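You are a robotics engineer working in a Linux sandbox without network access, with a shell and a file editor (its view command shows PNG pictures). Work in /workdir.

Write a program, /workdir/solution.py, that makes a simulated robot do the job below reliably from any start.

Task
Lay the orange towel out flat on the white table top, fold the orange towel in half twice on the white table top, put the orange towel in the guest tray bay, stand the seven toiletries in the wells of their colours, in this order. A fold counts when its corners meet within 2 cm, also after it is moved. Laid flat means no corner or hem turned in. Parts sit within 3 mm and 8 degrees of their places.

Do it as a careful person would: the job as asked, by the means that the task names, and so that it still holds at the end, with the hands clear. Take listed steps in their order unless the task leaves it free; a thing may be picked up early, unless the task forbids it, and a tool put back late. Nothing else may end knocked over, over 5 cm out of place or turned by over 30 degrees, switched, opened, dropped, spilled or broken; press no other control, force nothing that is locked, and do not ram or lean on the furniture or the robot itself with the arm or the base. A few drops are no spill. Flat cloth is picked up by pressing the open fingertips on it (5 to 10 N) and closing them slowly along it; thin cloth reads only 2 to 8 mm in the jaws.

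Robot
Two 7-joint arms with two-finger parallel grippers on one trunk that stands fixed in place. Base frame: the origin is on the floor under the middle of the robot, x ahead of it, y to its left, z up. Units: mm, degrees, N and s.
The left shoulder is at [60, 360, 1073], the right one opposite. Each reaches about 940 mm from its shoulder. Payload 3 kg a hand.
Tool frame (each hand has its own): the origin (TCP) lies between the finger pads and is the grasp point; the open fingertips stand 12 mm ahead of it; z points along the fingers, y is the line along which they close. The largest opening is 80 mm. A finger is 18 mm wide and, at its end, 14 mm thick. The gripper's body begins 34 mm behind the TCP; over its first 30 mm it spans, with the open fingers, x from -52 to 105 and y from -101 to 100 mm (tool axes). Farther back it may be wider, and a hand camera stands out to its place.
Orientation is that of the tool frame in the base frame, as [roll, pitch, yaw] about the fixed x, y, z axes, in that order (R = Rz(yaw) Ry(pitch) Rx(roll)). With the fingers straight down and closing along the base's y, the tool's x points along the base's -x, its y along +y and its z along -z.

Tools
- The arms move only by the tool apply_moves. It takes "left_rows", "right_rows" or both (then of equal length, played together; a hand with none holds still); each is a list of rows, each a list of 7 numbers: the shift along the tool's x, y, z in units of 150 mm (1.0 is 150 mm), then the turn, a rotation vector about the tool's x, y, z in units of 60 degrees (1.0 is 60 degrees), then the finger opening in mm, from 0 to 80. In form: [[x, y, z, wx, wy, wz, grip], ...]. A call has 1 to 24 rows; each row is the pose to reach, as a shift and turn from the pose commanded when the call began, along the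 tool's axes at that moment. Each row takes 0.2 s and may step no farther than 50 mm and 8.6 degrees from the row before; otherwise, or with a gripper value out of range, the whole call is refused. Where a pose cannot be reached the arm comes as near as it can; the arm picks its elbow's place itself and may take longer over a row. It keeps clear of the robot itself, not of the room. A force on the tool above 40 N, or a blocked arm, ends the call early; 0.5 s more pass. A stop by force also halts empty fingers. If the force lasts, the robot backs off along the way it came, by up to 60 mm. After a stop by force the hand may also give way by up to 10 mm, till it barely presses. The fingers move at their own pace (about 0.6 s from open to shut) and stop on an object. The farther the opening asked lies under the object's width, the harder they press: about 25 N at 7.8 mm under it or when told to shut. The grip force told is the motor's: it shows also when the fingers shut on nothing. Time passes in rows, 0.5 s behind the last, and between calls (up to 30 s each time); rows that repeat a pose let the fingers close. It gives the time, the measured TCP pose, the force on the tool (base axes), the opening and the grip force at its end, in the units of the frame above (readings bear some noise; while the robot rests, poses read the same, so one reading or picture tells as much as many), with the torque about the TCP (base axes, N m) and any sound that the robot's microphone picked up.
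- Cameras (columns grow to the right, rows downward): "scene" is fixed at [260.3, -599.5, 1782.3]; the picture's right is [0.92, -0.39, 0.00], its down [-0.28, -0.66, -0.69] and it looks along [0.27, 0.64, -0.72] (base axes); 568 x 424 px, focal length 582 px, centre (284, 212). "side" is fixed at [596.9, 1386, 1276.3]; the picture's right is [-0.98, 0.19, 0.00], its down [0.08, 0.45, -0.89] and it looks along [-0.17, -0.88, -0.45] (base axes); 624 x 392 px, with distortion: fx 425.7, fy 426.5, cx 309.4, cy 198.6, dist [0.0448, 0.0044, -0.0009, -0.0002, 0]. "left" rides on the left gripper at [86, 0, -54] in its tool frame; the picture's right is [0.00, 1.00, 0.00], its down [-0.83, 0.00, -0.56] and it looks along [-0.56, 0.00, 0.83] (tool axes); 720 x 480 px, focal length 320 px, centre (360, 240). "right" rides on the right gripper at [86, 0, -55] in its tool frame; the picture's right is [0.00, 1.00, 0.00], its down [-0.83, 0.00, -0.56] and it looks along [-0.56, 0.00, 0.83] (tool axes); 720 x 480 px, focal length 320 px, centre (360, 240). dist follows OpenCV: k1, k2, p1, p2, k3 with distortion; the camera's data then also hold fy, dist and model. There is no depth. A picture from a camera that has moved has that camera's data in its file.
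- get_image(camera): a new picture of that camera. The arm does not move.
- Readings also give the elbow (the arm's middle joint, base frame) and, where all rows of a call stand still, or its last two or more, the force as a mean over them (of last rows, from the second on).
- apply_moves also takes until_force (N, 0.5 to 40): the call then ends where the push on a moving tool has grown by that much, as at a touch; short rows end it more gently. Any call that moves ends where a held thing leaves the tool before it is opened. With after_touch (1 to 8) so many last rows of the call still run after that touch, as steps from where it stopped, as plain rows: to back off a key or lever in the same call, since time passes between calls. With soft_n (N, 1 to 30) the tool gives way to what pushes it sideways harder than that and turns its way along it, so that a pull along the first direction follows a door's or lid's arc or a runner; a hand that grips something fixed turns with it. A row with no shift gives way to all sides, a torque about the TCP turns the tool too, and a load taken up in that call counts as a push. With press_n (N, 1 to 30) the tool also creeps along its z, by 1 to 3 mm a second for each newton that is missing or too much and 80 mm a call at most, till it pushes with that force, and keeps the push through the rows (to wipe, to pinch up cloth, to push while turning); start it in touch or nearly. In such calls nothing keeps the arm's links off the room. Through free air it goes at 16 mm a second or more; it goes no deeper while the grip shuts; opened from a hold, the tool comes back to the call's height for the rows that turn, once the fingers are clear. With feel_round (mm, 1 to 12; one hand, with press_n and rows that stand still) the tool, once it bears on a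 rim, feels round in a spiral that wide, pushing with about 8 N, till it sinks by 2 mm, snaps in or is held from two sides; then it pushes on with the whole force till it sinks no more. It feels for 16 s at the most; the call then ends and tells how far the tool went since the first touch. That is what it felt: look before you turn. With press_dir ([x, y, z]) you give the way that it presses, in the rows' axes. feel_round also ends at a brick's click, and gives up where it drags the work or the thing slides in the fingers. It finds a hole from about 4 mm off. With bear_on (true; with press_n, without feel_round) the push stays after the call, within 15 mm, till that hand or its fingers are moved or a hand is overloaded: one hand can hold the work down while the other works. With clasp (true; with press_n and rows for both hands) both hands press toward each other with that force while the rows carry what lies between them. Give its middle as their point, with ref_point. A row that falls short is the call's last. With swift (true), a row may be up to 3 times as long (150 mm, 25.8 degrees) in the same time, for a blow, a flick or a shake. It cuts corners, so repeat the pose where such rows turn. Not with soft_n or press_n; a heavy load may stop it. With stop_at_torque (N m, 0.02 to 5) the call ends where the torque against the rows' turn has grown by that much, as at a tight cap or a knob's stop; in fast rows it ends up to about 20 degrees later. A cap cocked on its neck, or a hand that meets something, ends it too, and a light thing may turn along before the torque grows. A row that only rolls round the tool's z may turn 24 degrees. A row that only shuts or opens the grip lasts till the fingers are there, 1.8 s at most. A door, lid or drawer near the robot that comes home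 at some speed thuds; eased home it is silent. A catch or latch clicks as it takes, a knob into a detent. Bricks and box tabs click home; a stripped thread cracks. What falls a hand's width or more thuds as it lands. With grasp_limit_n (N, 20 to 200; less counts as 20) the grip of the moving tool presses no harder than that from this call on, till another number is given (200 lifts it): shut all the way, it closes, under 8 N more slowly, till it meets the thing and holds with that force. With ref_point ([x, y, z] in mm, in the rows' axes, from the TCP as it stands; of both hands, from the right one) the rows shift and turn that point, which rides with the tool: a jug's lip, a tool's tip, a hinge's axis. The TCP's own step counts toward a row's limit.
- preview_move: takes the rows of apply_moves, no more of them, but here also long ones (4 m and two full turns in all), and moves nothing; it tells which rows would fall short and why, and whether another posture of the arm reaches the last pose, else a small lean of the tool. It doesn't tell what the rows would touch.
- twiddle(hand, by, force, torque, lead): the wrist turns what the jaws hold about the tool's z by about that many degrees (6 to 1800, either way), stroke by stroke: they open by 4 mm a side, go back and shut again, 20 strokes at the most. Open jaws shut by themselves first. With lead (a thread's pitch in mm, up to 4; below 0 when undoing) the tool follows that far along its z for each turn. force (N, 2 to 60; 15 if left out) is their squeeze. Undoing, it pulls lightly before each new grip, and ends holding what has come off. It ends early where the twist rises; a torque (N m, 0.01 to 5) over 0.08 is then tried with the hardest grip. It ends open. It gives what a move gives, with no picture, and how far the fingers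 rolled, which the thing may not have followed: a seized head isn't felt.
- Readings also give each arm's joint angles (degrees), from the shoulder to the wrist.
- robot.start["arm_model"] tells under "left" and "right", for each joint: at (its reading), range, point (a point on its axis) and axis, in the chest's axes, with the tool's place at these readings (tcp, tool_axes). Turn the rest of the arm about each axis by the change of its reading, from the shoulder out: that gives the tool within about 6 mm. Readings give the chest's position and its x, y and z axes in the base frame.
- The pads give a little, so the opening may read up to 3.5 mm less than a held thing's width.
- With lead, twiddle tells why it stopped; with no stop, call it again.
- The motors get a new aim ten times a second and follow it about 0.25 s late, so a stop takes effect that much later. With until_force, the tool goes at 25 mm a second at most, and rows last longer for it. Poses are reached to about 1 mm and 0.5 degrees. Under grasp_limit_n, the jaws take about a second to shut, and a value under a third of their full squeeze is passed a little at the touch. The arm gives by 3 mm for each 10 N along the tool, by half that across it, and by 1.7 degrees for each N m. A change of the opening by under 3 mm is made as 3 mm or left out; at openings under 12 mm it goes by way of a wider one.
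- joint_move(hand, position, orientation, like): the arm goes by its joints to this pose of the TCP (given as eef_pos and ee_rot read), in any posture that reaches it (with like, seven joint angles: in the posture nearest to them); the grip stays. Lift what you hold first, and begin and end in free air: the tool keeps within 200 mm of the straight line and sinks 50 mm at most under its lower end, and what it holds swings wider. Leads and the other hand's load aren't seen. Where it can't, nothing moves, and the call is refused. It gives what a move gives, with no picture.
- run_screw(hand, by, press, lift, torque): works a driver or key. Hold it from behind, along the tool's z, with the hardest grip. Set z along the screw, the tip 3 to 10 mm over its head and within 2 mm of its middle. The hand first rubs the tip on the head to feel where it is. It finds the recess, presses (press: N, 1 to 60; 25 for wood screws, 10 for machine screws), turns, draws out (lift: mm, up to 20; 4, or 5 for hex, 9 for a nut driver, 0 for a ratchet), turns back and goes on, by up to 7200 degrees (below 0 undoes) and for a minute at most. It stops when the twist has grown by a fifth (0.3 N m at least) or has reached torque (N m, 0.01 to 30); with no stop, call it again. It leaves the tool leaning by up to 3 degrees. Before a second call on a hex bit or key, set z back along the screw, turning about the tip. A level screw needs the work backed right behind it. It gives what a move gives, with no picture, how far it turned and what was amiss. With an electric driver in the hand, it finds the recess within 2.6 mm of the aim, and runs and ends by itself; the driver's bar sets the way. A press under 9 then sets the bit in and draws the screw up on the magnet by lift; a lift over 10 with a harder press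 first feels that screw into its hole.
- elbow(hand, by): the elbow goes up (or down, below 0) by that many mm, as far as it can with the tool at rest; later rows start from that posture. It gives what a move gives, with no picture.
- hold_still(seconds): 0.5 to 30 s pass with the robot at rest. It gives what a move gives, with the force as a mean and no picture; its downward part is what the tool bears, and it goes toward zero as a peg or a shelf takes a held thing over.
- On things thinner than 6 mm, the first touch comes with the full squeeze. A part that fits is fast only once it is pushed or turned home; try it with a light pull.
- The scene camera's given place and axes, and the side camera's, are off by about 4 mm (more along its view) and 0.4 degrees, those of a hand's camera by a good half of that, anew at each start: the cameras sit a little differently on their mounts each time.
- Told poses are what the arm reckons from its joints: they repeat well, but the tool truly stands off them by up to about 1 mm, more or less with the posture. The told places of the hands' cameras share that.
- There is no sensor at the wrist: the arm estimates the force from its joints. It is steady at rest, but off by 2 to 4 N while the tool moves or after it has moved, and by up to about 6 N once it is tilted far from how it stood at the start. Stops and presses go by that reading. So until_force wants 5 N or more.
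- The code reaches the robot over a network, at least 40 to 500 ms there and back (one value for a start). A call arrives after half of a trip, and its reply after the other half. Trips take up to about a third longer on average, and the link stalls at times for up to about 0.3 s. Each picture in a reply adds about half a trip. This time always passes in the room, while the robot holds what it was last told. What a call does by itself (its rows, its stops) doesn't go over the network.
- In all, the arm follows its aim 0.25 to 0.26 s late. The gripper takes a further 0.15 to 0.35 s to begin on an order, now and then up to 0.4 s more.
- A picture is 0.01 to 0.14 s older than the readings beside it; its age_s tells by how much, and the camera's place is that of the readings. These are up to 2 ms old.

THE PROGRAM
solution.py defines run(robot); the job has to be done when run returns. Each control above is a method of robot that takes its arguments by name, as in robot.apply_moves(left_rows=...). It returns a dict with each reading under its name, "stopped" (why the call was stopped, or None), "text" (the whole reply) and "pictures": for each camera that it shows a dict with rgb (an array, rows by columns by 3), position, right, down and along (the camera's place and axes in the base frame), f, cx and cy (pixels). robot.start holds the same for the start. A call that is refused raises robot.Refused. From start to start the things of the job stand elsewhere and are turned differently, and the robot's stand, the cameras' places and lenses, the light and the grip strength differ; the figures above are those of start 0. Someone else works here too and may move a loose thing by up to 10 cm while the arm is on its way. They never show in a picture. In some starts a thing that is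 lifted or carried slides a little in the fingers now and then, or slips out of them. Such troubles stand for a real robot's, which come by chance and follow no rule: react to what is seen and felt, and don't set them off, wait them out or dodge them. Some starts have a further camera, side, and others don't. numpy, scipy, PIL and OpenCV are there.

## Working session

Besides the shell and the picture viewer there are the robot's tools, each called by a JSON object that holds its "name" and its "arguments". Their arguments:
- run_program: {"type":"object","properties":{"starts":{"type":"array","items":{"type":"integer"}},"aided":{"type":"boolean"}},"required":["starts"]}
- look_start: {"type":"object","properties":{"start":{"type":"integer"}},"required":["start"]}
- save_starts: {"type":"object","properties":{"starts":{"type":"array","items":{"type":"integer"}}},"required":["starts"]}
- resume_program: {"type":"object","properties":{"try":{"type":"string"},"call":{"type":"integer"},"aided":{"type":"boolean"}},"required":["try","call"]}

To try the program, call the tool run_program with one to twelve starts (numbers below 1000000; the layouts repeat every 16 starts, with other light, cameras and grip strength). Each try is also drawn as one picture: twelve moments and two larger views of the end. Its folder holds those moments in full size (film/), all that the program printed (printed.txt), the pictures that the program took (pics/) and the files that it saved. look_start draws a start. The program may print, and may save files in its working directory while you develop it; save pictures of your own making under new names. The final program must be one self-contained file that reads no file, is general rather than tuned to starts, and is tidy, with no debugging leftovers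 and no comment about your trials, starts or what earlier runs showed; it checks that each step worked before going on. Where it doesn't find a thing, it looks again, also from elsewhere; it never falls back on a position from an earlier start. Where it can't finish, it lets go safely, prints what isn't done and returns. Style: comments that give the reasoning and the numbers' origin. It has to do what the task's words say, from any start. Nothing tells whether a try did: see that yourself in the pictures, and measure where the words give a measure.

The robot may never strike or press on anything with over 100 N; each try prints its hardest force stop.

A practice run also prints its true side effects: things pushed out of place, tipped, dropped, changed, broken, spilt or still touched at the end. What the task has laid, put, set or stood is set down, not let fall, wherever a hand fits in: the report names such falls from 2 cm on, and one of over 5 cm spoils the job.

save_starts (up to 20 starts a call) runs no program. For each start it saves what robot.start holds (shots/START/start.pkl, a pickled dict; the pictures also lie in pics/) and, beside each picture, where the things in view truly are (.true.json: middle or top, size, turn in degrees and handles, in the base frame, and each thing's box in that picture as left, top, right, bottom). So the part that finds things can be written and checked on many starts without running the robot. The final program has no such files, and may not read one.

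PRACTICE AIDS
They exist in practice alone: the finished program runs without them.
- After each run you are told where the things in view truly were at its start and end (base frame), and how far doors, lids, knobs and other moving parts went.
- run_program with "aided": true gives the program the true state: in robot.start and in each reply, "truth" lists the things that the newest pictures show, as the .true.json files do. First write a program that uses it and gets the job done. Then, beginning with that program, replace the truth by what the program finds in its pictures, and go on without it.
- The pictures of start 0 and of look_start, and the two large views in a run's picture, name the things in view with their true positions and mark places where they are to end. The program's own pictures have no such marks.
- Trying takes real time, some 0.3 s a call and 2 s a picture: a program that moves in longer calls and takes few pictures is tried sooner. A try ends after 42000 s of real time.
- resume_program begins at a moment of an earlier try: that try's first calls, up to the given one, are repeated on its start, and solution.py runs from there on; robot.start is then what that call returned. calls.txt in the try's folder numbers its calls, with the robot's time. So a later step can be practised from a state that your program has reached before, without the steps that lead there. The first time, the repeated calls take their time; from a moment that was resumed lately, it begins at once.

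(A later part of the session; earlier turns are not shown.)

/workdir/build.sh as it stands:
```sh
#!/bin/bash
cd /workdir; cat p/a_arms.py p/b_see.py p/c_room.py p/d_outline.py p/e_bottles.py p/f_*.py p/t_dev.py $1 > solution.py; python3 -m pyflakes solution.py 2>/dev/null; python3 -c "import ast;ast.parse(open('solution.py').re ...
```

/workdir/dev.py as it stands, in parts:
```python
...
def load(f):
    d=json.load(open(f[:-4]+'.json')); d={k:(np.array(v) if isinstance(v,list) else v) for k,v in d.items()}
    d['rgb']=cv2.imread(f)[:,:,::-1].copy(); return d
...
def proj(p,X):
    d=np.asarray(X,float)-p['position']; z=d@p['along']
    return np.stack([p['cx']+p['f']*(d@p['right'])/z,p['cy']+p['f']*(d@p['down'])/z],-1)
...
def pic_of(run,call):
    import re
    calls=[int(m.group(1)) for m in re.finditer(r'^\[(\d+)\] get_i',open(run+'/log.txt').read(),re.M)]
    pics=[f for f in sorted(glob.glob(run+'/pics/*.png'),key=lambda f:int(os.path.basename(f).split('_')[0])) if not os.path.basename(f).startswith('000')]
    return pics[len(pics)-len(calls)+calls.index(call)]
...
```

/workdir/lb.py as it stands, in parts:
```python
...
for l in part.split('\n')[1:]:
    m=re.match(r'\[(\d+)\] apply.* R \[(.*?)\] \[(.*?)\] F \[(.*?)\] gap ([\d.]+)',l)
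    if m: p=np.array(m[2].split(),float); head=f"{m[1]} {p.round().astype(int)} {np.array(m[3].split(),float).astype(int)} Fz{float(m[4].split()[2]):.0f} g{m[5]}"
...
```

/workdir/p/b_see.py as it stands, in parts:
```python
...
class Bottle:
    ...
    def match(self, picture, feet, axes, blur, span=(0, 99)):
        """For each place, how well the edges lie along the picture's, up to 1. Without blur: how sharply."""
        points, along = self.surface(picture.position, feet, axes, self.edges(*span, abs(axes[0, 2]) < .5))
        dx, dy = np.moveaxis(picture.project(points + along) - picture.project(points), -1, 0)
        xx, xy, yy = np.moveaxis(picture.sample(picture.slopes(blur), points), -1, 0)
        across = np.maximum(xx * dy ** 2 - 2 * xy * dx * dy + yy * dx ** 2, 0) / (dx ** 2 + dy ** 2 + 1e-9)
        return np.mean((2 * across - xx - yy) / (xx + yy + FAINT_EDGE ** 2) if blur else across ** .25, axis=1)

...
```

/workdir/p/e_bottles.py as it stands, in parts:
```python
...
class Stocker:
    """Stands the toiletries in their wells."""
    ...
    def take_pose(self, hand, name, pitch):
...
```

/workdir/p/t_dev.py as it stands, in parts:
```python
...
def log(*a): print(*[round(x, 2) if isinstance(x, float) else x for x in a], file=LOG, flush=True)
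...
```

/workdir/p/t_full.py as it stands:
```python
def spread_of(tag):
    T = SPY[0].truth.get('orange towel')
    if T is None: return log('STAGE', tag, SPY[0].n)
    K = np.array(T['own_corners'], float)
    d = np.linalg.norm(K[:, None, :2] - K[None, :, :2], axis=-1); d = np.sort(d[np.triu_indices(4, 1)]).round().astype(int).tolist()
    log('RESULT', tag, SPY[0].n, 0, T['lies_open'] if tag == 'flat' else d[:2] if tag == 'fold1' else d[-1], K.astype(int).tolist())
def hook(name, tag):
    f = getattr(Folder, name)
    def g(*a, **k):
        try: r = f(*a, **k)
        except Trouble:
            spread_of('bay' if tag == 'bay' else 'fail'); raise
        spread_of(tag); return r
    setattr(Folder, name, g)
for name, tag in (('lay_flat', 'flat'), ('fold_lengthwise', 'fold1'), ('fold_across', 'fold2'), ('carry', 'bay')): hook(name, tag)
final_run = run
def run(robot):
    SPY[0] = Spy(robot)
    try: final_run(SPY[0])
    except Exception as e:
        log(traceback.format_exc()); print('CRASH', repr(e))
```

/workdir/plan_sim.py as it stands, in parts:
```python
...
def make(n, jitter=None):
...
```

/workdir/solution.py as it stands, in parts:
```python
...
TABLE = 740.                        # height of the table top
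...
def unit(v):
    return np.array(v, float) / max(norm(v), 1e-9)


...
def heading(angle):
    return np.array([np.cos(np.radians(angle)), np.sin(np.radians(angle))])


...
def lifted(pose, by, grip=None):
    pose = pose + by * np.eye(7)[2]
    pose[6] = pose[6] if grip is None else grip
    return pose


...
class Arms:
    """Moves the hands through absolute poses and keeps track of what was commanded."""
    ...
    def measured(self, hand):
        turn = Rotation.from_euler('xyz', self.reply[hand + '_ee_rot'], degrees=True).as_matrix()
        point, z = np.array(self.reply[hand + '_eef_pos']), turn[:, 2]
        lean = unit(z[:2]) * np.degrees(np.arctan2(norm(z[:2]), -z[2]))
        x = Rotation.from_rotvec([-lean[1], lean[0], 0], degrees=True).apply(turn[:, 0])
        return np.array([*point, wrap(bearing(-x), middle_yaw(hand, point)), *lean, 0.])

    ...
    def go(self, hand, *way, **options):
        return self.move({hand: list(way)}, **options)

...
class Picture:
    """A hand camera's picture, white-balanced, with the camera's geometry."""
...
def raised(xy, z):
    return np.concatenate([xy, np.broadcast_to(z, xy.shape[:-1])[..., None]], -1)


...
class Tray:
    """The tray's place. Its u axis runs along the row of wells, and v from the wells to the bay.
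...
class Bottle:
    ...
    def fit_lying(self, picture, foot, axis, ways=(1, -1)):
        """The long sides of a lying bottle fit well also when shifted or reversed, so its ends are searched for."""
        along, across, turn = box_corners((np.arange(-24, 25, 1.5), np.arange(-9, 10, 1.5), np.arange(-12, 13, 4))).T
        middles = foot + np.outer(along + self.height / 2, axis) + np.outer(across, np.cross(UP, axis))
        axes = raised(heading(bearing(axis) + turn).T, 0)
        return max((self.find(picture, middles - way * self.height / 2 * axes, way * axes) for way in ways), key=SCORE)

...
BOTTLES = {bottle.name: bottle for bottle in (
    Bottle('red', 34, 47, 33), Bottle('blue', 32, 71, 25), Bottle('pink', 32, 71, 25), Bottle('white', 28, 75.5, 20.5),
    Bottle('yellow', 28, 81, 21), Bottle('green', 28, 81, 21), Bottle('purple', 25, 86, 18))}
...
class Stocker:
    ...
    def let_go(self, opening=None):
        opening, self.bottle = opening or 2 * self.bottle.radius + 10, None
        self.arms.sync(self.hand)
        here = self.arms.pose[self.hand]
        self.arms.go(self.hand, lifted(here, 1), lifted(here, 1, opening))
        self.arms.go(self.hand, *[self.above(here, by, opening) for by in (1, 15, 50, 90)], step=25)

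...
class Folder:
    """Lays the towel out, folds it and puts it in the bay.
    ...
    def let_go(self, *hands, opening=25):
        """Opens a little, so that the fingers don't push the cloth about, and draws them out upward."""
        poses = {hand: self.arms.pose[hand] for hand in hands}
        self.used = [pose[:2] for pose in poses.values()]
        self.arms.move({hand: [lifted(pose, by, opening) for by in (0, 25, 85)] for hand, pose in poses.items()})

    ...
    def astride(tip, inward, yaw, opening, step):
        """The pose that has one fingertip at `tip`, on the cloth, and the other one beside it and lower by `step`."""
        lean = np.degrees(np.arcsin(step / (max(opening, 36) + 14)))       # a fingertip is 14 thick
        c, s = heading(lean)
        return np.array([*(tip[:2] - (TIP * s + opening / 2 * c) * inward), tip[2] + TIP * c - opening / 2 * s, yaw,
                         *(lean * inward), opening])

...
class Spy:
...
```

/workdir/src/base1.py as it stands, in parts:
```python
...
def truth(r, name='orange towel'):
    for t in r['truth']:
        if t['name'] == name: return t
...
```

```bash
cd /workdir; cat > p/t_rel.py <<'EOF'

def run(robot):
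    SPY[0] = spy = Spy(robot)
    arms = Arms(spy); arms.pose['right'][6] = 0
    out = heading(arms.pose['right'][3] - 90); bay = arms.pose['right'][:2] + 100 * out
    f = Folder.__new__(Folder); f.arms = arms; f.used = []
    K0 = np.array(spy.truth['orange towel']['own_corners'])
    def state(tag):
        K = np.array(spy.truth['orange towel']['own_corners'], float)[ORDER]; p = arms.measured('right')[:3]
        print(tag, (p - [*bay, Tray.FLOOR]).round(), *['(%+d %+d %+d)' % tuple(v) for v in (K - [p[0], p[1], Tray.FLOOR]).round()])
    ORDER = np.argsort(K0[:, 2] - .3 * K0[:, 0])
    def pose(x, z, opening, step): return f.astride(raised(bay + x * out, Tray.FLOOR + z), -out, arms.pose['right'][3], opening, step)
    def shut(x, z, step): return lifted(pose(x, z, 12, step), 0, 0)
    def way(*marks, step=20): arms.go('right', *[dict(xy=bay + x * out, z=TABLE + z) for x, z in marks], step=step)
    exec(VARIANT)
    f.let_go('right', opening=arms.pose['right'][6]); state('end')
EOF
cat > rel.sh <<'EOF'
#!/bin/bash
cd /workdir; ./build.sh p/t_rel.py; printf 'VARIANT = """\n%s\n"""\n' "$1" >> solution.py
EOF
chmod +x rel.sh
./rel.sh "way((-140, 225), (-100, 185), (20, 85), (50, 45))
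arms.go('right', shut(87, 32, 11), step=20); state('over')
arms.go('right', shut(84, 18, 11), shut(67, 16, 11), step=8); state('back')
arms.go('right', *[pose(67, 16, g, 11) for g in np.linspace(20, 62, 6)]); state('open')"; tail -8 solution.py
```

```text
    exec(VARIANT)
    f.let_go('right', opening=arms.pose['right'][6]); state('end')
VARIANT = """
way((-140, 225), (-100, 185), (20, 85), (50, 45))
arms.go('right', shut(87, 32, 11), step=20); state('over')
arms.go('right', shut(84, 18, 11), shut(67, 16, 11), step=8); state('back')
arms.go('right', *[pose(67, 16, g, 11) for g in np.linspace(20, 62, 6)]); state('open')
"""
```

{"name": "resume_program", "arguments": {"try": "045_start72", "call": 134, "aided": true}}

```text
start 72: the program ran to its end; ended at 333 s after 6 calls; force stops 0; side effects: none; picture: runs/046_start72/film.png
truly, at the start (base frame, mm): orange towel middle [489.0, 142.0, 761.0], its own corners [[402.0, 111.0, 743.0], [507.0, 34.0, 743.0], [617.0, 247.0, 743.0], [377.0, 255.0, 744.0]], 28% lying open; white table top top [615.0, -60.0, 740.0], turned -90.0 degrees; guest tray bay top [490.0, -318.0, 746.0], turned -90.0 degrees; green shampoo miniature middle [695.0, -290.0, 782.0], turned 138.0 degrees; yellow conditioner miniature middle [801.0, -334.0, 782.0], turned -166.0 degrees; blue shower gel miniature middle [737.0, -470.0, 777.0], turned 0.0 degrees; pink body lotion miniature middle [712.0, -64.0, 777.0], turned 33.0 degrees; purple bath foam miniature middle [696.0, -402.0, 785.0], turned 43.0 degrees; white hand wash miniature middle [754.0, 17.0, 779.0], turned -45.0 degrees; red face cream pot middle [862.0, -495.0, 765.0], turned 133.0 degrees; bamboo guest tray middle [490.0, -350.0, 753.0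], turned -90.0 degrees
truly, at the end (base frame, mm): orange towel middle [496.0, -320.0, 761.0], its own corners [[596.0, -278.0, 749.0], [607.0, -273.0, 752.0], [610.0, -263.0, 761.0], [613.0, -262.0, 774.0]], 25% lying open; white table top top [615.0, -60.0, 740.0], turned -90.0 degrees; guest tray bay top [490.0, -318.0, 746.0], turned -90.0 degrees; green shampoo miniature middle [764.0, -208.0, 782.0], turned 108.0 degrees; yellow conditioner miniature middle [801.0, -334.0, 782.0], turned -166.0 degrees; blue shower gel miniature middle [737.0, -470.0, 777.0], turned 0.0 degrees; pink body lotion miniature middle [712.0, -64.0, 777.0], turned 33.0 degrees; purple bath foam miniature middle [696.0, -402.0, 785.0], turned 43.0 degrees; white hand wash miniature middle [794.0, -88.0, 779.0], turned -45.0 degrees; red face cream pot middle [862.0, -495.0, 765.0], turned 133.0 degrees; bamboo guest tray middle [490.0, -350.0, 753.0], turned -90.0 degrees; folded pyjama top middle [537.0, 693.0, 771.0], turned -89.0 degrees; folded pyjama top middle [540.0, 698.0, 750.0], turned -91.0 degrees; hand towel middle [882.0, -106.0, 965.0], its own corners [[888.0, -246.0, 828.0], [894.0, 35.0, 835.0], [875.0, 27.0, 853.0], [874.0, -244.0, 859.0]], 8% lying open
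over [94. -1. 43.] (+21 +33 +21) (+16 +28 +41) (+17 +37 +61) (-15 +39 +81)
back [75. -1. 27.] (+27 +26 +9) (+17 +27 +25) (+18 +37 +46) (-16 +38 +65)
open [98. -1. 24.] (+8 +26 +3) (+15 +30 +11) (+17 +39 +25) (+8 +43 +42)
end [ 98.  -1. 108.] (+8 +25 +3) (+19 +30 +6) (+22 +40 +15) (+25 +41 +28)
```

```bash
cd /workdir; cat plan3.txt | tail -n +17
```

```text
5 [312. 100.] | pinR bluR greR12 whiR-15 purR12 yelR22 FAIL not every toiletry stands in its well{'red': [836.0, -196.0]} 36s
5 [312. 100.] | pinR bluR greR12 whiR-15 purR12 (redR22) redL12 (yelR30) yelR ok 11s
6 [402.  10.] (pinR) | yelR redR bluR pinR whiR purR greR30 ok 5s
6 [402.  10.] (pinR) | yelR redR bluR pinR whiR purR greR30 ok 5s
6 [402.  10.] (pinR) | redR bluR pinR whiR purR yelR22 greR30 ok 5s
7 [372. 110.] | greR bluR redR12 whiR12 pinR22 purR (yelR30) yelR12 ok 7s
7 [372. 110.] | greR bluR redR12 whiR12 yelR12 pinR22 purR ok 6s
7 [372. 110.] | greR bluR redR12 whiR12 yelR12 pinR22 purR ok 6s
8 [352.  20.] (whiR) | greR pinR yelR bluR redR22 whiR purR ok 6s
8 [372. -20.] (greR) (pinR) (whiR) | greR pinR yelR bluR redR22 whiR purR ok 6s
8 [352.  20.] (greR) (whiR) | greR pinR yelR bluR redR22 whiR purR ok 6s
9 [342.  50.] (whiR) | yelR pinR greR bluR redR12 whiR purR ok 6s
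9 [342.  50.] (whiR) | yelR pinR greR bluR redR12 whiR purR ok 6s
9 [342.  50.] | yelR pinR greR bluR redR12 whiR purR ok 6s
10 [432.  10.] (greR) (yelR) | whiR greR yelR pinR12 purR12 redR12 (bluR-25) bluR22 ok 7s
10 [452. -20.] (greR) (redR12) | whiR greR yelR12 pinR12 purR12 redR12 (bluR-25) bluR22 ok 7s
10 [432.  10.] (greR) | whiR greR yelR12 pinR12 redR12 purR12 (bluR-25) bluR22 ok 7s
11 [362. -10.] (whiR) (redR) | yelR greR bluR22 pinR22 redR12 whiR purR ok 7s
11 [362. -10.] (whiR) (redR) | yelR greR redR12 whiR bluR22 pinR30 purR ok 6s
11 [362. -10.] (whiR) (redR) | yelR greR redR12 whiR pinR30 purR bluR22 ok 7s
12 [402.   0.] | pinR redR yelR bluR greR (purR12) (whiR40) whiR purR ok 6s
12 [402.   0.] | pinR greR yelR redR bluR (purR22) (whiR40) whiR purR ok 6s
12 [402.   0.] | pinR redR yelR bluR greR FAIL not every toiletry stands in its well{'purple': [941.0, -354.0], 'white': [944.0, -400.0]} 18s
13 [362.   0.] (purR) (redR) | pinR yelR bluR greR redR22 whiR22 purR ok 5s
13 [362.   0.] (greR) (purR) (redR) | pinR greR bluR yelR redR22 whiR22 purR ok 6s
13 [362.   0.] (pinR) (purR) (redR) | yelR pinR bluR greR redR22 whiR22 purR ok 5s
14 [342.  50.] (bluR) | bluR yelR redR22 whiR-15 pinR22 purR12 greR30 ok 8s
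14 [342.  50.] (bluR) | bluR yelR12 greR12 redR22 whiR-15 pinR22 purR12 ok 9s
14 [342.  50.] (bluR) | bluR yelR12 greR12 pinR22 redR30 whiR-15 purR12 ok 8s
15 [342. 130.] (greL) | pinR yelR redR12 whiL purR12 bluR22 (greL) greR30 ok 9s
15 [352. 130.] (greL) (redR) | pinR yelR greR redR-15 whiL purR12 bluR22 ok 7s
15 [332. 130.] | pinR yelR redR12 whiL purR12 greR-25 bluR22 ok 8s
```

```bash
cd /workdir; ./rel.sh "way((-140, 225), (-100, 185), (20, 85), (50, 55))
arms.go('right', shut(72, 42, 0), step=20); state('over')
arms.go('right', *[pose(72, 42, g, 0) for g in np.linspace(20, 62, 6)]); state('open')"
```

```text
(no output)
```

{"name": "resume_program", "arguments": {"try": "045_start72", "call": 134, "aided": true}}

```text
start 72: the program ran to its end; ended at 331 s after 5 calls; force stops 0; side effects: none; picture: runs/047_start72/film.png
truly, at the start (base frame, mm): orange towel middle [489.0, 142.0, 761.0], its own corners [[402.0, 111.0, 743.0], [507.0, 34.0, 743.0], [617.0, 247.0, 743.0], [377.0, 255.0, 744.0]], 28% lying open; white table top top [615.0, -60.0, 740.0], turned -90.0 degrees; guest tray bay top [490.0, -318.0, 746.0], turned -90.0 degrees; green shampoo miniature middle [695.0, -290.0, 782.0], turned 138.0 degrees; yellow conditioner miniature middle [801.0, -334.0, 782.0], turned -166.0 degrees; blue shower gel miniature middle [737.0, -470.0, 777.0], turned 0.0 degrees; pink body lotion miniature middle [712.0, -64.0, 777.0], turned 33.0 degrees; purple bath foam miniature middle [696.0, -402.0, 785.0], turned 43.0 degrees; white hand wash miniature middle [754.0, 17.0, 779.0], turned -45.0 degrees; red face cream pot middle [862.0, -495.0, 765.0], turned 133.0 degrees; bamboo guest tray middle [490.0, -350.0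, 753.0], turned -90.0 degrees
truly, at the end (base frame, mm): orange towel middle [496.0, -321.0, 760.0], its own corners [[609.0, -264.0, 749.0], [622.0, -279.0, 751.0], [622.0, -266.0, 757.0], [622.0, -263.0, 767.0]], 26% lying open; white table top top [615.0, -60.0, 740.0], turned -90.0 degrees; guest tray bay top [490.0, -318.0, 746.0], turned -90.0 degrees; green shampoo miniature middle [764.0, -208.0, 782.0], turned 108.0 degrees; yellow conditioner miniature middle [801.0, -334.0, 782.0], turned -166.0 degrees; blue shower gel miniature middle [737.0, -470.0, 777.0], turned 0.0 degrees; pink body lotion miniature middle [712.0, -64.0, 777.0], turned 33.0 degrees; purple bath foam miniature middle [696.0, -402.0, 785.0], turned 43.0 degrees; white hand wash miniature middle [794.0, -88.0, 779.0], turned -45.0 degrees; red face cream pot middle [862.0, -495.0, 765.0], turned 133.0 degrees; bamboo guest tray middle [490.0, -350.0, 753.0], turned -90.0 degrees; folded pyjama top middle [537.0, 693.0, 771.0], turned -89.0 degrees; folded pyjama top middle [540.0, 698.0, 750.0], turned -91.0 degrees; hand towel middle [882.0, -106.0, 965.0], its own corners [[888.0, -246.0, 828.0], [894.0, 35.0, 835.0], [875.0, 27.0, 853.0], [874.0, -244.0, 859.0]], 8% lying open
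over [77. -0. 54.] (+26 +31 +39) (+16 +28 +56) (+14 +38 +73) (-22 +39 +88)
open [102.  -0.  54.] (+17 +39 +3) (+30 +24 +5) (+30 +37 +11) (+30 +40 +21)
end [102.  -1. 139.] (+18 +39 +3) (+31 +24 +5) (+31 +37 +11) (+31 +40 +21)
```

```bash
cd /workdir; ./rel.sh "way((-140, 225), (-100, 185), (20, 95), (45, 70))
arms.go('right', shut(64, 58, 0), step=20); state('over')
arms.go('right', *[pose(64, 58, g, 0) for g in np.linspace(20, 62, 6)]); state('open')"
```

```text
(no output)
```

{"name": "resume_program", "arguments": {"try": "045_start72", "call": 134, "aided": true}}

```text
start 72: the program ran to its end; ended at 331 s after 5 calls; force stops 0; side effects: none; picture: runs/048_start72/film.png
truly, at the start (base frame, mm): orange towel middle [489.0, 142.0, 761.0], its own corners [[402.0, 111.0, 743.0], [507.0, 34.0, 743.0], [617.0, 247.0, 743.0], [377.0, 255.0, 744.0]], 28% lying open; white table top top [615.0, -60.0, 740.0], turned -90.0 degrees; guest tray bay top [490.0, -318.0, 746.0], turned -90.0 degrees; green shampoo miniature middle [695.0, -290.0, 782.0], turned 138.0 degrees; yellow conditioner miniature middle [801.0, -334.0, 782.0], turned -166.0 degrees; blue shower gel miniature middle [737.0, -470.0, 777.0], turned 0.0 degrees; pink body lotion miniature middle [712.0, -64.0, 777.0], turned 33.0 degrees; purple bath foam miniature middle [696.0, -402.0, 785.0], turned 43.0 degrees; white hand wash miniature middle [754.0, 17.0, 779.0], turned -45.0 degrees; red face cream pot middle [862.0, -495.0, 765.0], turned 133.0 degrees; bamboo guest tray middle [490.0, -350.0, 753.0], turned -90.0 degrees
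truly, at the end (base frame, mm): orange towel middle [495.0, -321.0, 759.0], its own corners [[613.0, -266.0, 749.0], [622.0, -281.0, 753.0], [621.0, -266.0, 757.0], [620.0, -261.0, 767.0]], 26% lying open; white table top top [615.0, -60.0, 740.0], turned -90.0 degrees; guest tray bay top [490.0, -318.0, 746.0], turned -90.0 degrees; green shampoo miniature middle [764.0, -208.0, 782.0], turned 108.0 degrees; yellow conditioner miniature middle [801.0, -334.0, 782.0], turned -166.0 degrees; blue shower gel miniature middle [737.0, -470.0, 777.0], turned 0.0 degrees; pink body lotion miniature middle [712.0, -64.0, 777.0], turned 33.0 degrees; purple bath foam miniature middle [696.0, -402.0, 785.0], turned 43.0 degrees; white hand wash miniature middle [794.0, -88.0, 779.0], turned -45.0 degrees; red face cream pot middle [862.0, -495.0, 765.0], turned 133.0 degrees; bamboo guest tray middle [490.0, -350.0, 753.0], turned -90.0 degrees; folded pyjama top middle [537.0, 693.0, 771.0], turned -89.0 degrees; folded pyjama top middle [540.0, 698.0, 750.0], turned -91.0 degrees; hand towel middle [882.0, -106.0, 965.0], its own corners [[888.0, -246.0, 828.0], [894.0, 35.0, 835.0], [875.0, 27.0, 853.0], [874.0, -244.0, 859.0]], 8% lying open
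over [70. -1. 70.] (+27 +29 +56) (+16 +27 +72) (+14 +37 +89) (-22 +38 +103)
open [94. -0. 70.] (+29 +37 +3) (+38 +22 +7) (+37 +37 +11) (+36 +42 +21)
end [ 95.  -1. 154.] (+28 +37 +3) (+38 +22 +7) (+36 +37 +11) (+36 +42 +21)
```

```bash
cd /workdir; ./rel.sh "way((-140, 225), (-100, 185), (20, 85), (50, 55))
arms.go('right', shut(72, 38, -16), step=20); state('over')
arms.go('right', *[pose(72, 38, g, -16) for g in np.linspace(20, 62, 6)]); state('open')"
```

```text
(no output)
```

{"name": "resume_program", "arguments": {"try": "045_start72", "call": 134, "aided": true}}

```text
start 72: the program ran to its end; ended at 331 s after 5 calls; force stops 0; side effects: none; picture: runs/049_start72/film.png
truly, at the start (base frame, mm): orange towel middle [489.0, 142.0, 761.0], its own corners [[402.0, 111.0, 743.0], [507.0, 34.0, 743.0], [617.0, 247.0, 743.0], [377.0, 255.0, 744.0]], 28% lying open; white table top top [615.0, -60.0, 740.0], turned -90.0 degrees; guest tray bay top [490.0, -318.0, 746.0], turned -90.0 degrees; green shampoo miniature middle [695.0, -290.0, 782.0], turned 138.0 degrees; yellow conditioner miniature middle [801.0, -334.0, 782.0], turned -166.0 degrees; blue shower gel miniature middle [737.0, -470.0, 777.0], turned 0.0 degrees; pink body lotion miniature middle [712.0, -64.0, 777.0], turned 33.0 degrees; purple bath foam miniature middle [696.0, -402.0, 785.0], turned 43.0 degrees; white hand wash miniature middle [754.0, 17.0, 779.0], turned -45.0 degrees; red face cream pot middle [862.0, -495.0, 765.0], turned 133.0 degrees; bamboo guest tray middle [490.0, -350.0, 753.0], turned -90.0 degrees
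truly, at the end (base frame, mm): orange towel middle [498.0, -321.0, 759.0], its own corners [[615.0, -267.0, 749.0], [627.0, -283.0, 753.0], [626.0, -269.0, 758.0], [625.0, -266.0, 767.0]], 26% lying open; white table top top [615.0, -60.0, 740.0], turned -90.0 degrees; guest tray bay top [490.0, -318.0, 746.0], turned -90.0 degrees; green shampoo miniature middle [764.0, -208.0, 782.0], turned 108.0 degrees; yellow conditioner miniature middle [801.0, -334.0, 782.0], turned -166.0 degrees; blue shower gel miniature middle [737.0, -470.0, 777.0], turned 0.0 degrees; pink body lotion miniature middle [712.0, -64.0, 777.0], turned 33.0 degrees; purple bath foam miniature middle [696.0, -402.0, 785.0], turned 43.0 degrees; white hand wash miniature middle [794.0, -88.0, 779.0], turned -45.0 degrees; red face cream pot middle [862.0, -495.0, 765.0], turned 133.0 degrees; bamboo guest tray middle [490.0, -350.0, 753.0], turned -90.0 degrees; folded pyjama top middle [537.0, 693.0, 771.0], turned -89.0 degrees; folded pyjama top middle [540.0, 698.0, 750.0], turned -91.0 degrees; hand towel middle [882.0, -106.0, 965.0], its own corners [[888.0, -246.0, 828.0], [894.0, 35.0, 835.0], [875.0, 27.0, 853.0], [874.0, -244.0, 859.0]], 8% lying open
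over [73. -1. 51.] (+30 +31 +40) (+15 +27 +57) (+6 +37 +76) (-36 +35 +73)
open [99. -1. 56.] (+26 +36 +3) (+38 +20 +7) (+37 +34 +12) (+36 +38 +21)
end [ 99.  -1. 141.] (+26 +36 +3) (+38 +20 +7) (+37 +34 +12) (+36 +37 +21)
```

```bash
cd /workdir; ./rel.sh "way((-140, 225), (-100, 185), (20, 100))
arms.go('right', shut(52, 75, 0), step=20); state('over')
arms.go('right', *[pose(52, 75, g, 0) for g in np.linspace(20, 62, 6)]); state('open')"
```

```text
(no output)
```

{"name": "resume_program", "arguments": {"try": "045_start72", "call": 134, "aided": true}}

```text
start 72: the program ran to its end; ended at 330 s after 5 calls; force stops 0; side effects: none; picture: runs/050_start72/film.png
truly, at the start (base frame, mm): orange towel middle [489.0, 142.0, 761.0], its own corners [[402.0, 111.0, 743.0], [507.0, 34.0, 743.0], [617.0, 247.0, 743.0], [377.0, 255.0, 744.0]], 28% lying open; white table top top [615.0, -60.0, 740.0], turned -90.0 degrees; guest tray bay top [490.0, -318.0, 746.0], turned -90.0 degrees; green shampoo miniature middle [695.0, -290.0, 782.0], turned 138.0 degrees; yellow conditioner miniature middle [801.0, -334.0, 782.0], turned -166.0 degrees; blue shower gel miniature middle [737.0, -470.0, 777.0], turned 0.0 degrees; pink body lotion miniature middle [712.0, -64.0, 777.0], turned 33.0 degrees; purple bath foam miniature middle [696.0, -402.0, 785.0], turned 43.0 degrees; white hand wash miniature middle [754.0, 17.0, 779.0], turned -45.0 degrees; red face cream pot middle [862.0, -495.0, 765.0], turned 133.0 degrees; bamboo guest tray middle [490.0, -350.0, 753.0], turned -90.0 degrees
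truly, at the end (base frame, mm): orange towel middle [490.0, -320.0, 759.0], its own corners [[606.0, -255.0, 750.0], [613.0, -273.0, 753.0], [613.0, -259.0, 757.0], [611.0, -254.0, 767.0]], 27% lying open; white table top top [615.0, -60.0, 740.0], turned -90.0 degrees; guest tray bay top [490.0, -318.0, 746.0], turned -90.0 degrees; green shampoo miniature middle [764.0, -208.0, 782.0], turned 108.0 degrees; yellow conditioner miniature middle [801.0, -334.0, 782.0], turned -166.0 degrees; blue shower gel miniature middle [737.0, -470.0, 777.0], turned 0.0 degrees; pink body lotion miniature middle [712.0, -64.0, 777.0], turned 33.0 degrees; purple bath foam miniature middle [696.0, -402.0, 785.0], turned 43.0 degrees; white hand wash miniature middle [794.0, -88.0, 779.0], turned -45.0 degrees; red face cream pot middle [862.0, -495.0, 765.0], turned 133.0 degrees; bamboo guest tray middle [490.0, -350.0, 753.0], turned -90.0 degrees; folded pyjama top middle [537.0, 693.0, 771.0], turned -89.0 degrees; folded pyjama top middle [540.0, 698.0, 750.0], turned -91.0 degrees; hand towel middle [882.0, -106.0, 965.0], its own corners [[888.0, -246.0, 828.0], [894.0, 35.0, 835.0], [875.0, 27.0, 853.0], [874.0, -244.0, 859.0]], 8% lying open
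over [57. -1. 87.] (+27 +30 +75) (+16 +27 +90) (+14 +38 +106) (-23 +39 +120)
open [82. -1. 87.] (+35 +48 +4) (+42 +30 +7) (+42 +44 +11) (+40 +49 +21)
end [ 83.  -0. 172.] (+34 +48 +4) (+41 +30 +7) (+41 +44 +11) (+39 +49 +21)
```

```bash
cd /workdir; ./rel.sh "way((-140, 225), (-100, 185), (20, 95), (45, 70))
arms.go('right', shut(60, 58, 0), step=20); state('over')
arms.go('right', *[pose(60, 58, g, 0) for g in np.linspace(20, 62, 6)]); state('open')"
```

```text
(no output)
```

{"name": "resume_program", "arguments": {"try": "045_start78", "call": 121, "aided": true}}

```text
start 78: the program ran to its end; ended at 322 s after 5 calls; force stops 0; side effects: none; picture: runs/051_start78/film.png
truly, at the start (base frame, mm): orange towel middle [461.0, 125.0, 762.0], its own corners [[398.0, 102.0, 743.0], [449.0, 6.0, 746.0], [574.0, 245.0, 744.0], [373.0, 146.0, 753.0]], 26% lying open; white table top top [565.0, -10.0, 740.0], turned -90.0 degrees; guest tray bay top [440.0, -268.0, 746.0], turned -90.0 degrees; green shampoo miniature middle [760.0, -65.0, 782.0], turned 88.0 degrees; yellow conditioner miniature middle [741.0, -126.0, 782.0], turned 91.0 degrees; blue shower gel miniature middle [643.0, -217.0, 777.0], turned 144.0 degrees; pink body lotion miniature middle [821.0, -288.0, 777.0], turned 35.0 degrees; purple bath foam miniature middle [754.0, -478.0, 785.0], turned 65.0 degrees; white hand wash miniature middle [697.0, -398.0, 779.0], turned -58.0 degrees; red face cream pot middle [679.0, -484.0, 765.0], turned 37.0 degrees; hand towel middle [832.0, -56.0, 965.0], its own corners [[837.0, -196.0, 828.0], [844.0, 85.0, 835.0], [824.0, 77.0, 853.0], [824.0, -194.0, 859.0]], 8% lying open; bamboo guest tray middle [440.0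, -300.0, 753.0], turned -90.0 degrees
truly, at the end (base frame, mm): orange towel middle [446.0, -268.0, 759.0], its own corners [[565.0, -213.0, 755.0], [564.0, -201.0, 749.0], [566.0, -207.0, 769.0], [572.0, -210.0, 762.0]], 26% lying open; white table top top [565.0, -10.0, 740.0], turned -90.0 degrees; guest tray bay top [440.0, -268.0, 746.0], turned -90.0 degrees; green shampoo miniature middle [760.0, -65.0, 782.0], turned 88.0 degrees; yellow conditioner miniature middle [741.0, -126.0, 782.0], turned 91.0 degrees; blue shower gel miniature middle [718.0, -246.0, 777.0], turned 163.0 degrees; pink body lotion miniature middle [821.0, -288.0, 777.0], turned 35.0 degrees; purple bath foam miniature middle [754.0, -478.0, 785.0], turned 65.0 degrees; white hand wash miniature middle [697.0, -398.0, 779.0], turned -58.0 degrees; red face cream pot middle [679.0, -484.0, 765.0], turned 37.0 degrees; bamboo guest tray middle [440.0, -300.0, 753.0], turned -90.0 degrees; folded pyjama top middle [487.0, 743.0, 771.0], turned -89.0 degrees; folded pyjama top middle [490.0, 748.0, 750.0], turned -91.0 degrees; hand towel middle [832.0, -56.0, 965.0], its own corners [[837.0, -196.0, 828.0], [844.0, 85.0, 835.0], [824.0, 77.0, 853.0], [824.0, -194.0, 859.0]], 8% lying open
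over [66.  0. 71.] (+30 +37 +61) (+19 +39 +74) (+15 +42 +91) (-10 +39 +107)
open [91.  1. 70.] (+34 +53 +3) (+35 +41 +9) (+42 +44 +16) (+36 +47 +23)
end [ 91.   0. 155.] (+34 +53 +3) (+35 +41 +9) (+42 +44 +16) (+36 +47 +23)
```

```bash
cd /workdir; ./build.sh p/t_full.py; cat > pf.py <<'EOF'
import plan_sim as ps, numpy as np, itertools
S=ps.S
for n,k in ((3,2),(5,1),(12,2)):
    r=ps.make(n,np.random.default_rng(100*n+k)); st=S.Stocker(r)
    bad={3:['white'],5:['red'],12:['purple','white']}[n]
    r.loose={b:r.loose[b] for b in bad}
    for b in bad:
        print(n,b,r.loose[b][0],r.far)
        for hand in S.HANDS:
            print('   ',hand,[(p,round(c,1)) for p in (0,12,22,30,35,40,45,50,55,-15,-25,-35,-45,-55,-62,-70,-76) for c in [st.take_pose(hand,b,p)[0]] if c<1e3])
EOF
python3 pf.py
```

```text
3 white [888.4   3.1 740. ] 993.0
    left []
    right []
5 red [ 836.3 -196.4  740. ] 893.0
    left []
    right [(-70, np.float64(21.7))]
12 purple [ 940.6 -353.9  740. ] 993.0
    left []
    right []
12 white [ 944. -400.  740.] 993.0
    left []
    right []
```

```bash
cd /workdir; grep -c "   lying" runs/*/log.txt | grep -v ":0"; grep -h -B3 "   lying" runs/0{2[7-9],3*}_start41/log.txt | cut -c1-200 | head -40; cat dev.py | head -60
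```

```text
runs/027_start36/log.txt:21
runs/027_start39/log.txt:2
runs/027_start40/log.txt:144
runs/029_start37/log.txt:20
runs/030_start42/log.txt:27
runs/031_start41/log.txt:4
choice None ['blue']
[68] apply 2s t=315.0  R [ 699.7 -110.2  911.4] [-180.  -19. -180.] F [-1.   1.7  0.1] gap 80.0 [ 6 48 21 70 -9 81 25] 
[69] get_i 1s t=None {'camera': 'right'} 
   lying [719.8 -41.6 756. ] [-0.3 -0.9 -0. ] 0.56
[70] apply 2s t=320.0  R [702.4 -84.2 860.1] [-180.    0. -109.] F [-0.1  0.8 -0.3] gap 80.0 [ -2  45  30  90 -28  52 -32] 
[71] get_i 1s t=None {'camera': 'right'} 
   lying [721.7 -45.5 756. ] [-0.3 -1.   0. ] 0.63
--
choice None ['blue']
[87] apply 2s t=356.0  R [712.7 -95.1 913.9] [ 180.  -16. -180.] F [ 0.8  1.6 -1.8] gap 80.0 [  1  52  31  66 -18  82  30] 
[88] get_i 1s t=None {'camera': 'right'} 
   lying [726.4 -18.5 756. ] [ 0.1 -1.  -0. ] 0.61
[89] apply 3s t=361.6  R [730.2 -64.7 859.7] [180.  20. -85.] F [-1.2  1.5  0.6] gap 80.0 [-19  61  52  84 -32  50 -61] 
[90] get_i 1s t=None {'camera': 'right'} 
   lying [729.9 -24.1 756. ] [ 0. -1.  0.] 0.57
import json,cv2,numpy as np,pickle,glob,os
def load(f):
    d=json.load(open(f[:-4]+'.json')); d={k:(np.array(v) if isinstance(v,list) else v) for k,v in d.items()}
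    d['rgb']=cv2.imread(f)[:,:,::-1].copy(); return d
def things(s):
    T={}
    for f in glob.glob(f'shots/{s}/pics/*.true.json'):
        for t in json.load(open(f))['things']: T[t['name']]=t
    return T
def proj(p,X):
    d=np.asarray(X,float)-p['position']; z=d@p['along']
    return np.stack([p['cx']+p['f']*(d@p['right'])/z,p['cy']+p['f']*(d@p['down'])/z],-1)
def ortho(p,x0,x1,y0,y1,z=743,s=1.):
    X,Y=np.meshgrid(np.arange(x0,x1,s),np.arange(y0,y1,s),indexing='ij')
    uv=proj(p,np.stack([X,Y,np.full(X.shape,z)],-1)).astype(np.float32)-.5
    return cv2.remap(p['rgb'],uv[...,0],uv[...,1],cv2.INTER_CUBIC)
def pic_of(run,call):
    import re
    calls=[int(m.group(1)) for m in re.finditer(r'^\[(\d+)\] get_i',open(run+'/log.txt').read(),re.M)]
    pics=[f for f in sorted(glob.glob(run+'/pics/*.png'),key=lambda f:int(os.path.basename(f).split('_')[0])) if not os.path.basename(f).startswith('000')]
    return pics[len(pics)-len(calls)+calls.index(call)]
def draw(o,pts=(),label=''):
    im=np.ascontiguousarray(np.clip(o.rgb*200,0,255).astype(np.uint8)[...,::-1])
    f=lambda p: tuple((np.array(p[:2])-o.origin)[::-1].round().astype(int).tolist())
    for k in o.corners:
        cv2.circle(im,f(k.point),6,(0,255,0),1); cv2.putText(im,'%.0f/%.1f'%(k.angle,k.bend),f(k.point),0,.5,(255,0,0))
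    for q in pts: cv2.circle(im,f(q),2,(255,0,255),-1)
    return im
```

```bash
cd /workdir; cat > lyset.py <<'EOF'
import re,glob,json,os,numpy as np,dev
# close pictures of lying bottles with the truth
out=[]
for run in ('027_start36','027_start39','027_start40','029_start37','030_start42','031_start41'):
    d='runs/'+run; txt=open(d+'/log.txt').read().split('\n'); name=None; last=None; seen=set()
    for i,l in enumerate(txt):
        m=re.match(r"choice None \['(\w+)",l)
        if m: name=m[1]
        if l.startswith('   lying'):
            j=i
            while 'get_i' not in txt[j]: j-=1
            c=int(re.match(r'\[(\d+)\]',txt[j])[1]); f=dev.pic_of(d,c)
            out.append((run,c,name,f,l.strip(),os.path.exists(f[:-4]+'.true.json')))
for o in out[::3]: print(*o)
import pickle; pickle.dump(out,open('lyset.pkl','wb'))
EOF
python3 lyset.py | cut -c1-170 | awk 'NR<=12 || NR>=52'; ls runs/031_start41/pics | head
```

```text
027_start36 190 red runs/027_start36/pics/227_right.png lying [ 376.1 -518.7  757. ] [-0.9  0.4  0. ] 0.65 False
027_start36 253 red runs/027_start36/pics/295_right.png lying [ 375.6 -519.6  757. ] [-0.9  0.5  0. ] 0.65 False
027_start36 316 red runs/027_start36/pics/361_right.png lying [ 376.2 -518.4  757. ] [-0.9  0.4  0. ] 0.65 False
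027_start36 379 red runs/027_start36/pics/427_right.png lying [ 375.4 -520.1  757. ] [-0.9  0.5  0. ] 0.64 False
027_start36 442 red runs/027_start36/pics/493_right.png lying [ 376.  -519.4  757. ] [-0.9  0.5  0. ] 0.65 False
027_start36 505 red runs/027_start36/pics/558_right.png lying [ 376.1 -518.8  757. ] [-0.9  0.4  0. ] 0.64 False
027_start36 568 red runs/027_start36/pics/623_right.png lying [ 374.8 -521.3  757. ] [-0.8  0.6  0. ] 0.67 False
027_start39 226 pink runs/027_start39/pics/266_right.png lying [ 565.8 -437.2  756. ] [ 0.1 -1.   0. ] 0.69 False
027_start40 109 red runs/027_start40/pics/138_left.png lying [ 366.9 -387.4  763. ] [-0.2  1.   0. ] 0.85 False
027_start40 124 red runs/027_start40/pics/155_left.png lying [ 367.3 -387.2  763. ] [-0.2  1.   0. ] 0.87 False
027_start40 157 red runs/027_start40/pics/192_left.png lying [ 366.9 -387.3  763. ] [-0.2  1.   0. ] 0.85 False
027_start40 172 red runs/027_start40/pics/209_left.png lying [ 367.3 -386.9  763. ] [-0.2  1.   0. ] 0.86 False
027_start40 1097 red runs/027_start40/pics/1169_left.png lying [ 367.  -387.4  763. ] [-0.2  1.   0. ] 0.86 False
027_start40 1123 red runs/027_start40/pics/1195_left.png lying [ 367.3 -387.3  763. ] [-0.2  1.   0. ] 0.86 False
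027_start40 1138 red runs/027_start40/pics/1211_left.png lying [ 367.4 -387.2  763. ] [-0.2  1.   0. ] 0.86 False
027_start40 1171 red runs/027_start40/pics/1244_left.png lying [ 366.9 -387.3  763. ] [-0.2  1.   0. ] 0.84 False
027_start40 1186 red runs/027_start40/pics/1259_left.png lying [ 367.1 -387.1  763. ] [-0.2  1.   0. ] 0.87 False
029_start37 243 purple runs/029_start37/pics/284_right.png lying [ 345.6 -311.6  778.5] [ 0.7 -0.7  0. ] 0.63 False
029_start37 255 purple runs/029_start37/pics/297_right.png lying [ 345.3 -311.3  778.5] [ 0.7 -0.7  0. ] 0.62 False
029_start37 267 purple runs/029_start37/pics/310_right.png lying [ 345.7 -311.6  778.5] [ 0.7 -0.7  0. ] 0.64 False
029_start37 279 purple runs/029_start37/pics/323_right.png lying [ 345.7 -311.3  778.5] [ 0.7 -0.7  0. ] 0.63 False
029_start37 291 purple runs/029_start37/pics/336_right.png lying [ 345.4 -311.   778.5] [ 0.7 -0.7  0. ] 0.63 False
029_start37 303 purple runs/029_start37/pics/349_right.png lying [ 345.6 -311.5  778.5] [ 0.7 -0.7  0. ] 0.63 False
029_start37 315 purple runs/029_start37/pics/362_right.png lying [ 345.4 -311.   778.5] [ 0.7 -0.7  0. ] 0.64 False
030_start42 94 pink runs/030_start42/pics/174_right.png lying [ 772.6 -293.6  756. ] [ 0.2 -1.   0. ] 0.53 False
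030_start42 106 pink runs/030_start42/pics/188_right.png lying [ 772.7 -293.9  756. ] [ 0.2 -1.   0. ] 0.54 False
030_start42 118 pink runs/030_start42/pics/201_right.png lying [ 772.2 -293.   756. ] [ 0.2 -1.   0. ] 0.52 False
030_start42 130 pink runs/030_start42/pics/215_right.png lying [ 779.  -292.1  756. ] [ 0.1 -1.   0. ] 0.52 False
030_start42 142 pink runs/030_start42/pics/228_right.png lying [ 772.8 -294.1  756. ] [ 0.2 -1.   0. ] 0.54 False
030_start42 154 pink runs/030_start42/pics/241_right.png lying [ 772.5 -293.5  756. ] [ 0.2 -1.   0. ] 0.53 False
030_start42 166 pink runs/030_start42/pics/254_right.png lying [ 772.2 -293.8  756. ] [ 0.2 -1.   0. ] 0.56 False
030_start42 178 pink runs/030_start42/pics/267_right.png lying [ 772.8 -293.5  756. ] [ 0.2 -1.   0. ] 0.51 False
030_start42 190 pink runs/030_start42/pics/280_right.png lying [ 772.9 -293.8  756. ] [ 0.2 -1.   0. ] 0.54 False
031_start41 88 blue runs/031_start41/pics/222_right.png lying [726.4 -18.5 756. ] [ 0.1 -1.  -0. ] 0.61 False
126_left.json
126_left.png
127_right.json
127_right.png
129_right.json
129_right.png
132_right.json
132_right.png
135_right.json
135_right.png
```

```bash
cd /workdir; cat > lyv.py <<'EOF'
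import pickle,re,numpy as np,cv2,dev,importlib.util
spec=importlib.util.spec_from_file_location('sol','solution.py'); S=importlib.util.module_from_spec(spec); spec.loader.exec_module(S)
out=pickle.load(open('lyset.pkl','rb')); seen=[]; ims=[]; cases=[]
for run,c,name,f,l,_ in out:
    v=[np.array(x.split(),float) for x in re.findall(r'\[(.*?)\]',l)]
    sh=dev.load(f); key=(run,name,tuple((sh['position']/25).round()))
    if key in seen: continue
    seen.append(key); b=S.BOTTLES[name]; ax=S.unit(v[1]); mid=v[0]+ax*b.height/2
    uv=dev.proj(sh,mid).round().astype(int); im=cv2.copyMakeBorder(cv2.imread(f),80,80,80,80,0)
    crop=cv2.resize(im[uv[1]:uv[1]+160,uv[0]:uv[0]+160],None,fx=2,fy=2,interpolation=cv2.INTER_CUBIC)
    p=((dev.proj(sh,v[0]+ax*b.height)-uv+80)*2).astype(int); cv2.circle(crop,tuple(p.tolist()),3,(0,0,0),-1)
    cv2.putText(crop,f'{len(ims)} {name} {l.split()[-1]}',(4,16),0,.55,(0,0,0)); ims.append(crop); cases.append((name,f,v[0],ax))
pickle.dump(cases,open('lycases.pkl','wb'))
while len(ims)%5: ims.append(ims[0]*0)
cv2.imwrite('v/ly.jpg',np.vstack([np.hstack(ims[i:i+5]) for i in range(0,len(ims),5)])); print(len(cases))
EOF
python3 lyv.py
```

```text
11
```

View /workdir/v/ly.jpg

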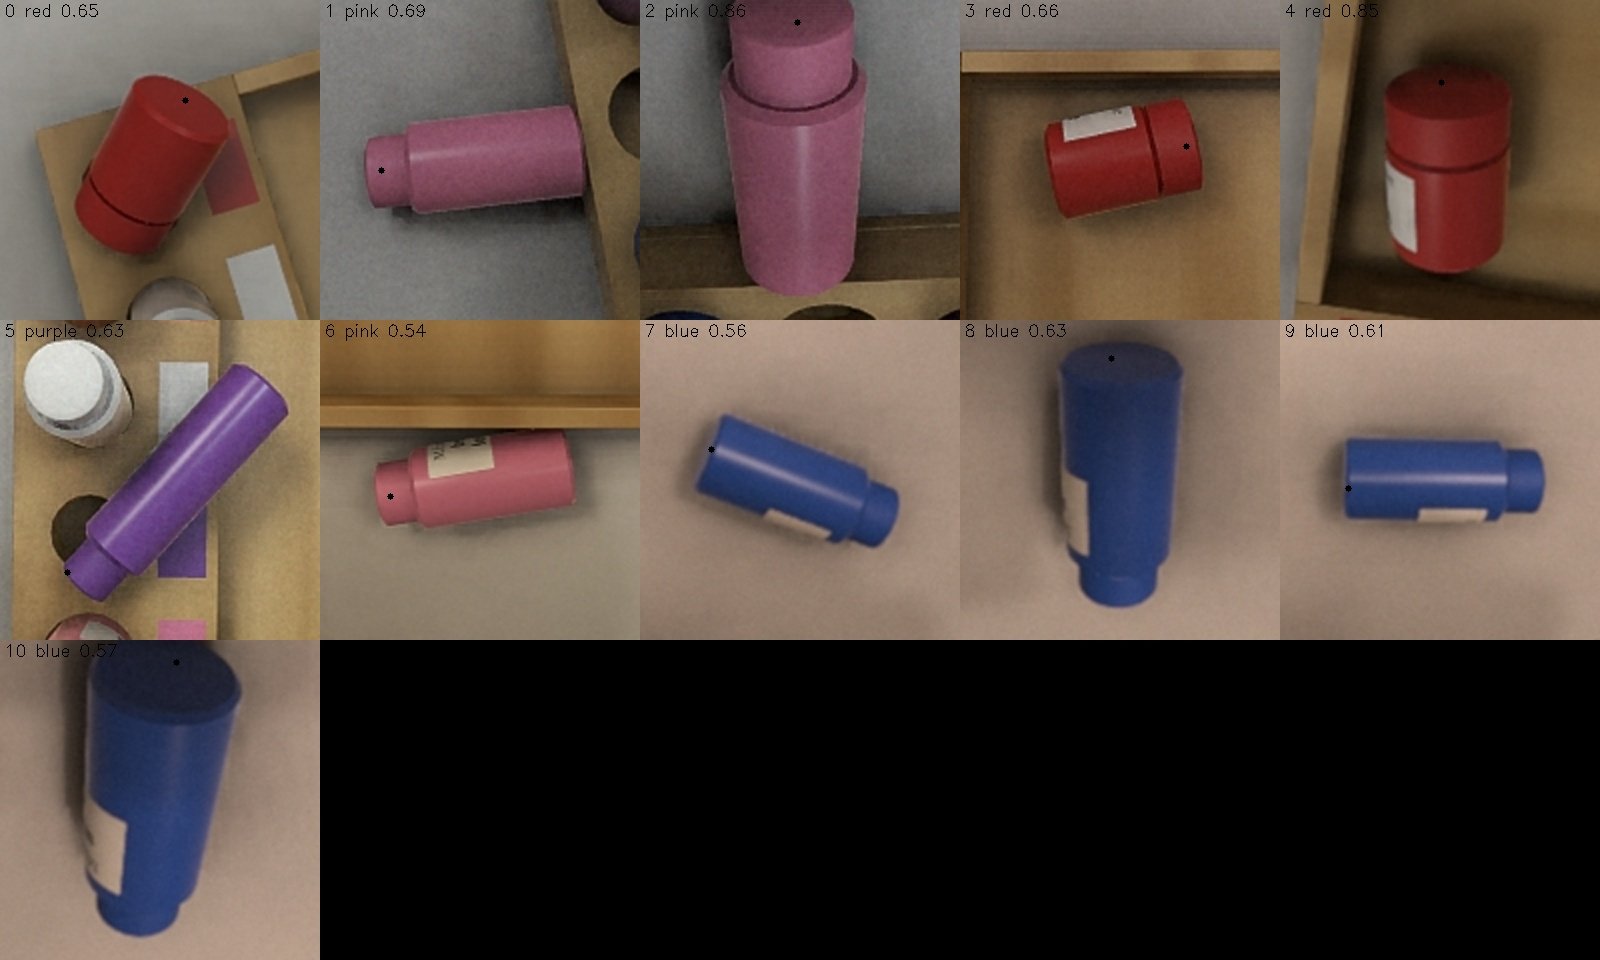

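```bash
cd /workdir; cat > lyt.py <<'EOF'
import pickle,re,numpy as np,cv2,dev,importlib.util
spec=importlib.util.spec_from_file_location('sol','solution.py'); S=importlib.util.module_from_spec(spec); spec.loader.exec_module(S)
np.set_printoptions(precision=2,suppress=True)
for i,(name,f,foot,ax) in enumerate(pickle.load(open('lycases.pkl','rb'))):
    p=S.Picture(dev.load(f)); b=S.BOTTLES[name]
    print(i,name,[(r[0].round(),r[1],round(r[2],2)) for w in (1,-1) for r in [b.fit_lying(p,foot,ax,(w,))]])
EOF
python3 lyt.py | sed 's/array//g; s/np.float64//g'
```

```text
0 red [(([ 372., -524.,  757.]), ([-0.83,  0.56,  0.  ]), (0.66)), (([ 342., -505.,  757.]), ([ 0.87, -0.49,  0.  ]), (0.62))]
1 pink [(([ 566., -440.,  756.]), ([ 0.1 , -0.99,  0.  ]), (0.54)), (([ 577., -508.,  756.]), ([-0.21,  0.98, -0.  ]), (0.55))]
2 pink [(([ 568., -443.,  756.]), ([ 0.11, -0.99,  0.  ]), (0.83)), (([ 574., -504.,  756.]), ([-0.11,  0.99,  0.  ]), (0.7))]
3 red [(([ 368., -391.,  763.]), ([-0.21,  0.98,  0.  ]), (0.69)), (([ 358., -343.,  763.]), ([ 0.21, -0.98, -0.  ]), (0.45))]
4 red [(([ 369., -389.,  763.]), ([-0.2 ,  0.98,  0.  ]), (0.86)), (([ 360., -341.,  763.]), ([ 0.2 , -0.98,  0.  ]), (0.61))]
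5 purple [(([ 346., -309.,  778.]), ([ 0.74, -0.67,  0.  ]), (0.7)), (([ 405., -371.,  778.]), ([-0.66,  0.75,  0.  ]), (0.52))]
6 pink [(([ 774., -295.,  756.]), ([ 0.16, -0.99,  0.  ]), (0.56)), (([ 777., -366.,  756.]), ([-0.08,  1.  ,  0.  ]), (0.51))]
7 blue [(([727., -45., 756.]), ([-0.44, -0.9 ,  0.  ]), (0.52)), (([ 699., -110.,  756.]), ([0.36, 0.93, 0.  ]), (0.56))]
8 blue [(([722., -46., 756.]), ([-0.29, -0.96,  0.  ]), (0.64)), (([ 700., -112.,  756.]), ([0.35, 0.94, 0.  ]), (0.65))]
9 blue [(([726., -19., 756.]), ([ 0.09, -1.  ,  0.  ]), (0.61)), (([729., -89., 756.]), ([0.02, 1.  , 0.  ]), (0.57))]
10 blue [(([731., -25., 756.]), ([ 0.05, -1.  ,  0.  ]), (0.58)), (([732., -93., 756.]), ([ 0.01,  1.  , -0.  ]), (0.77))]
```

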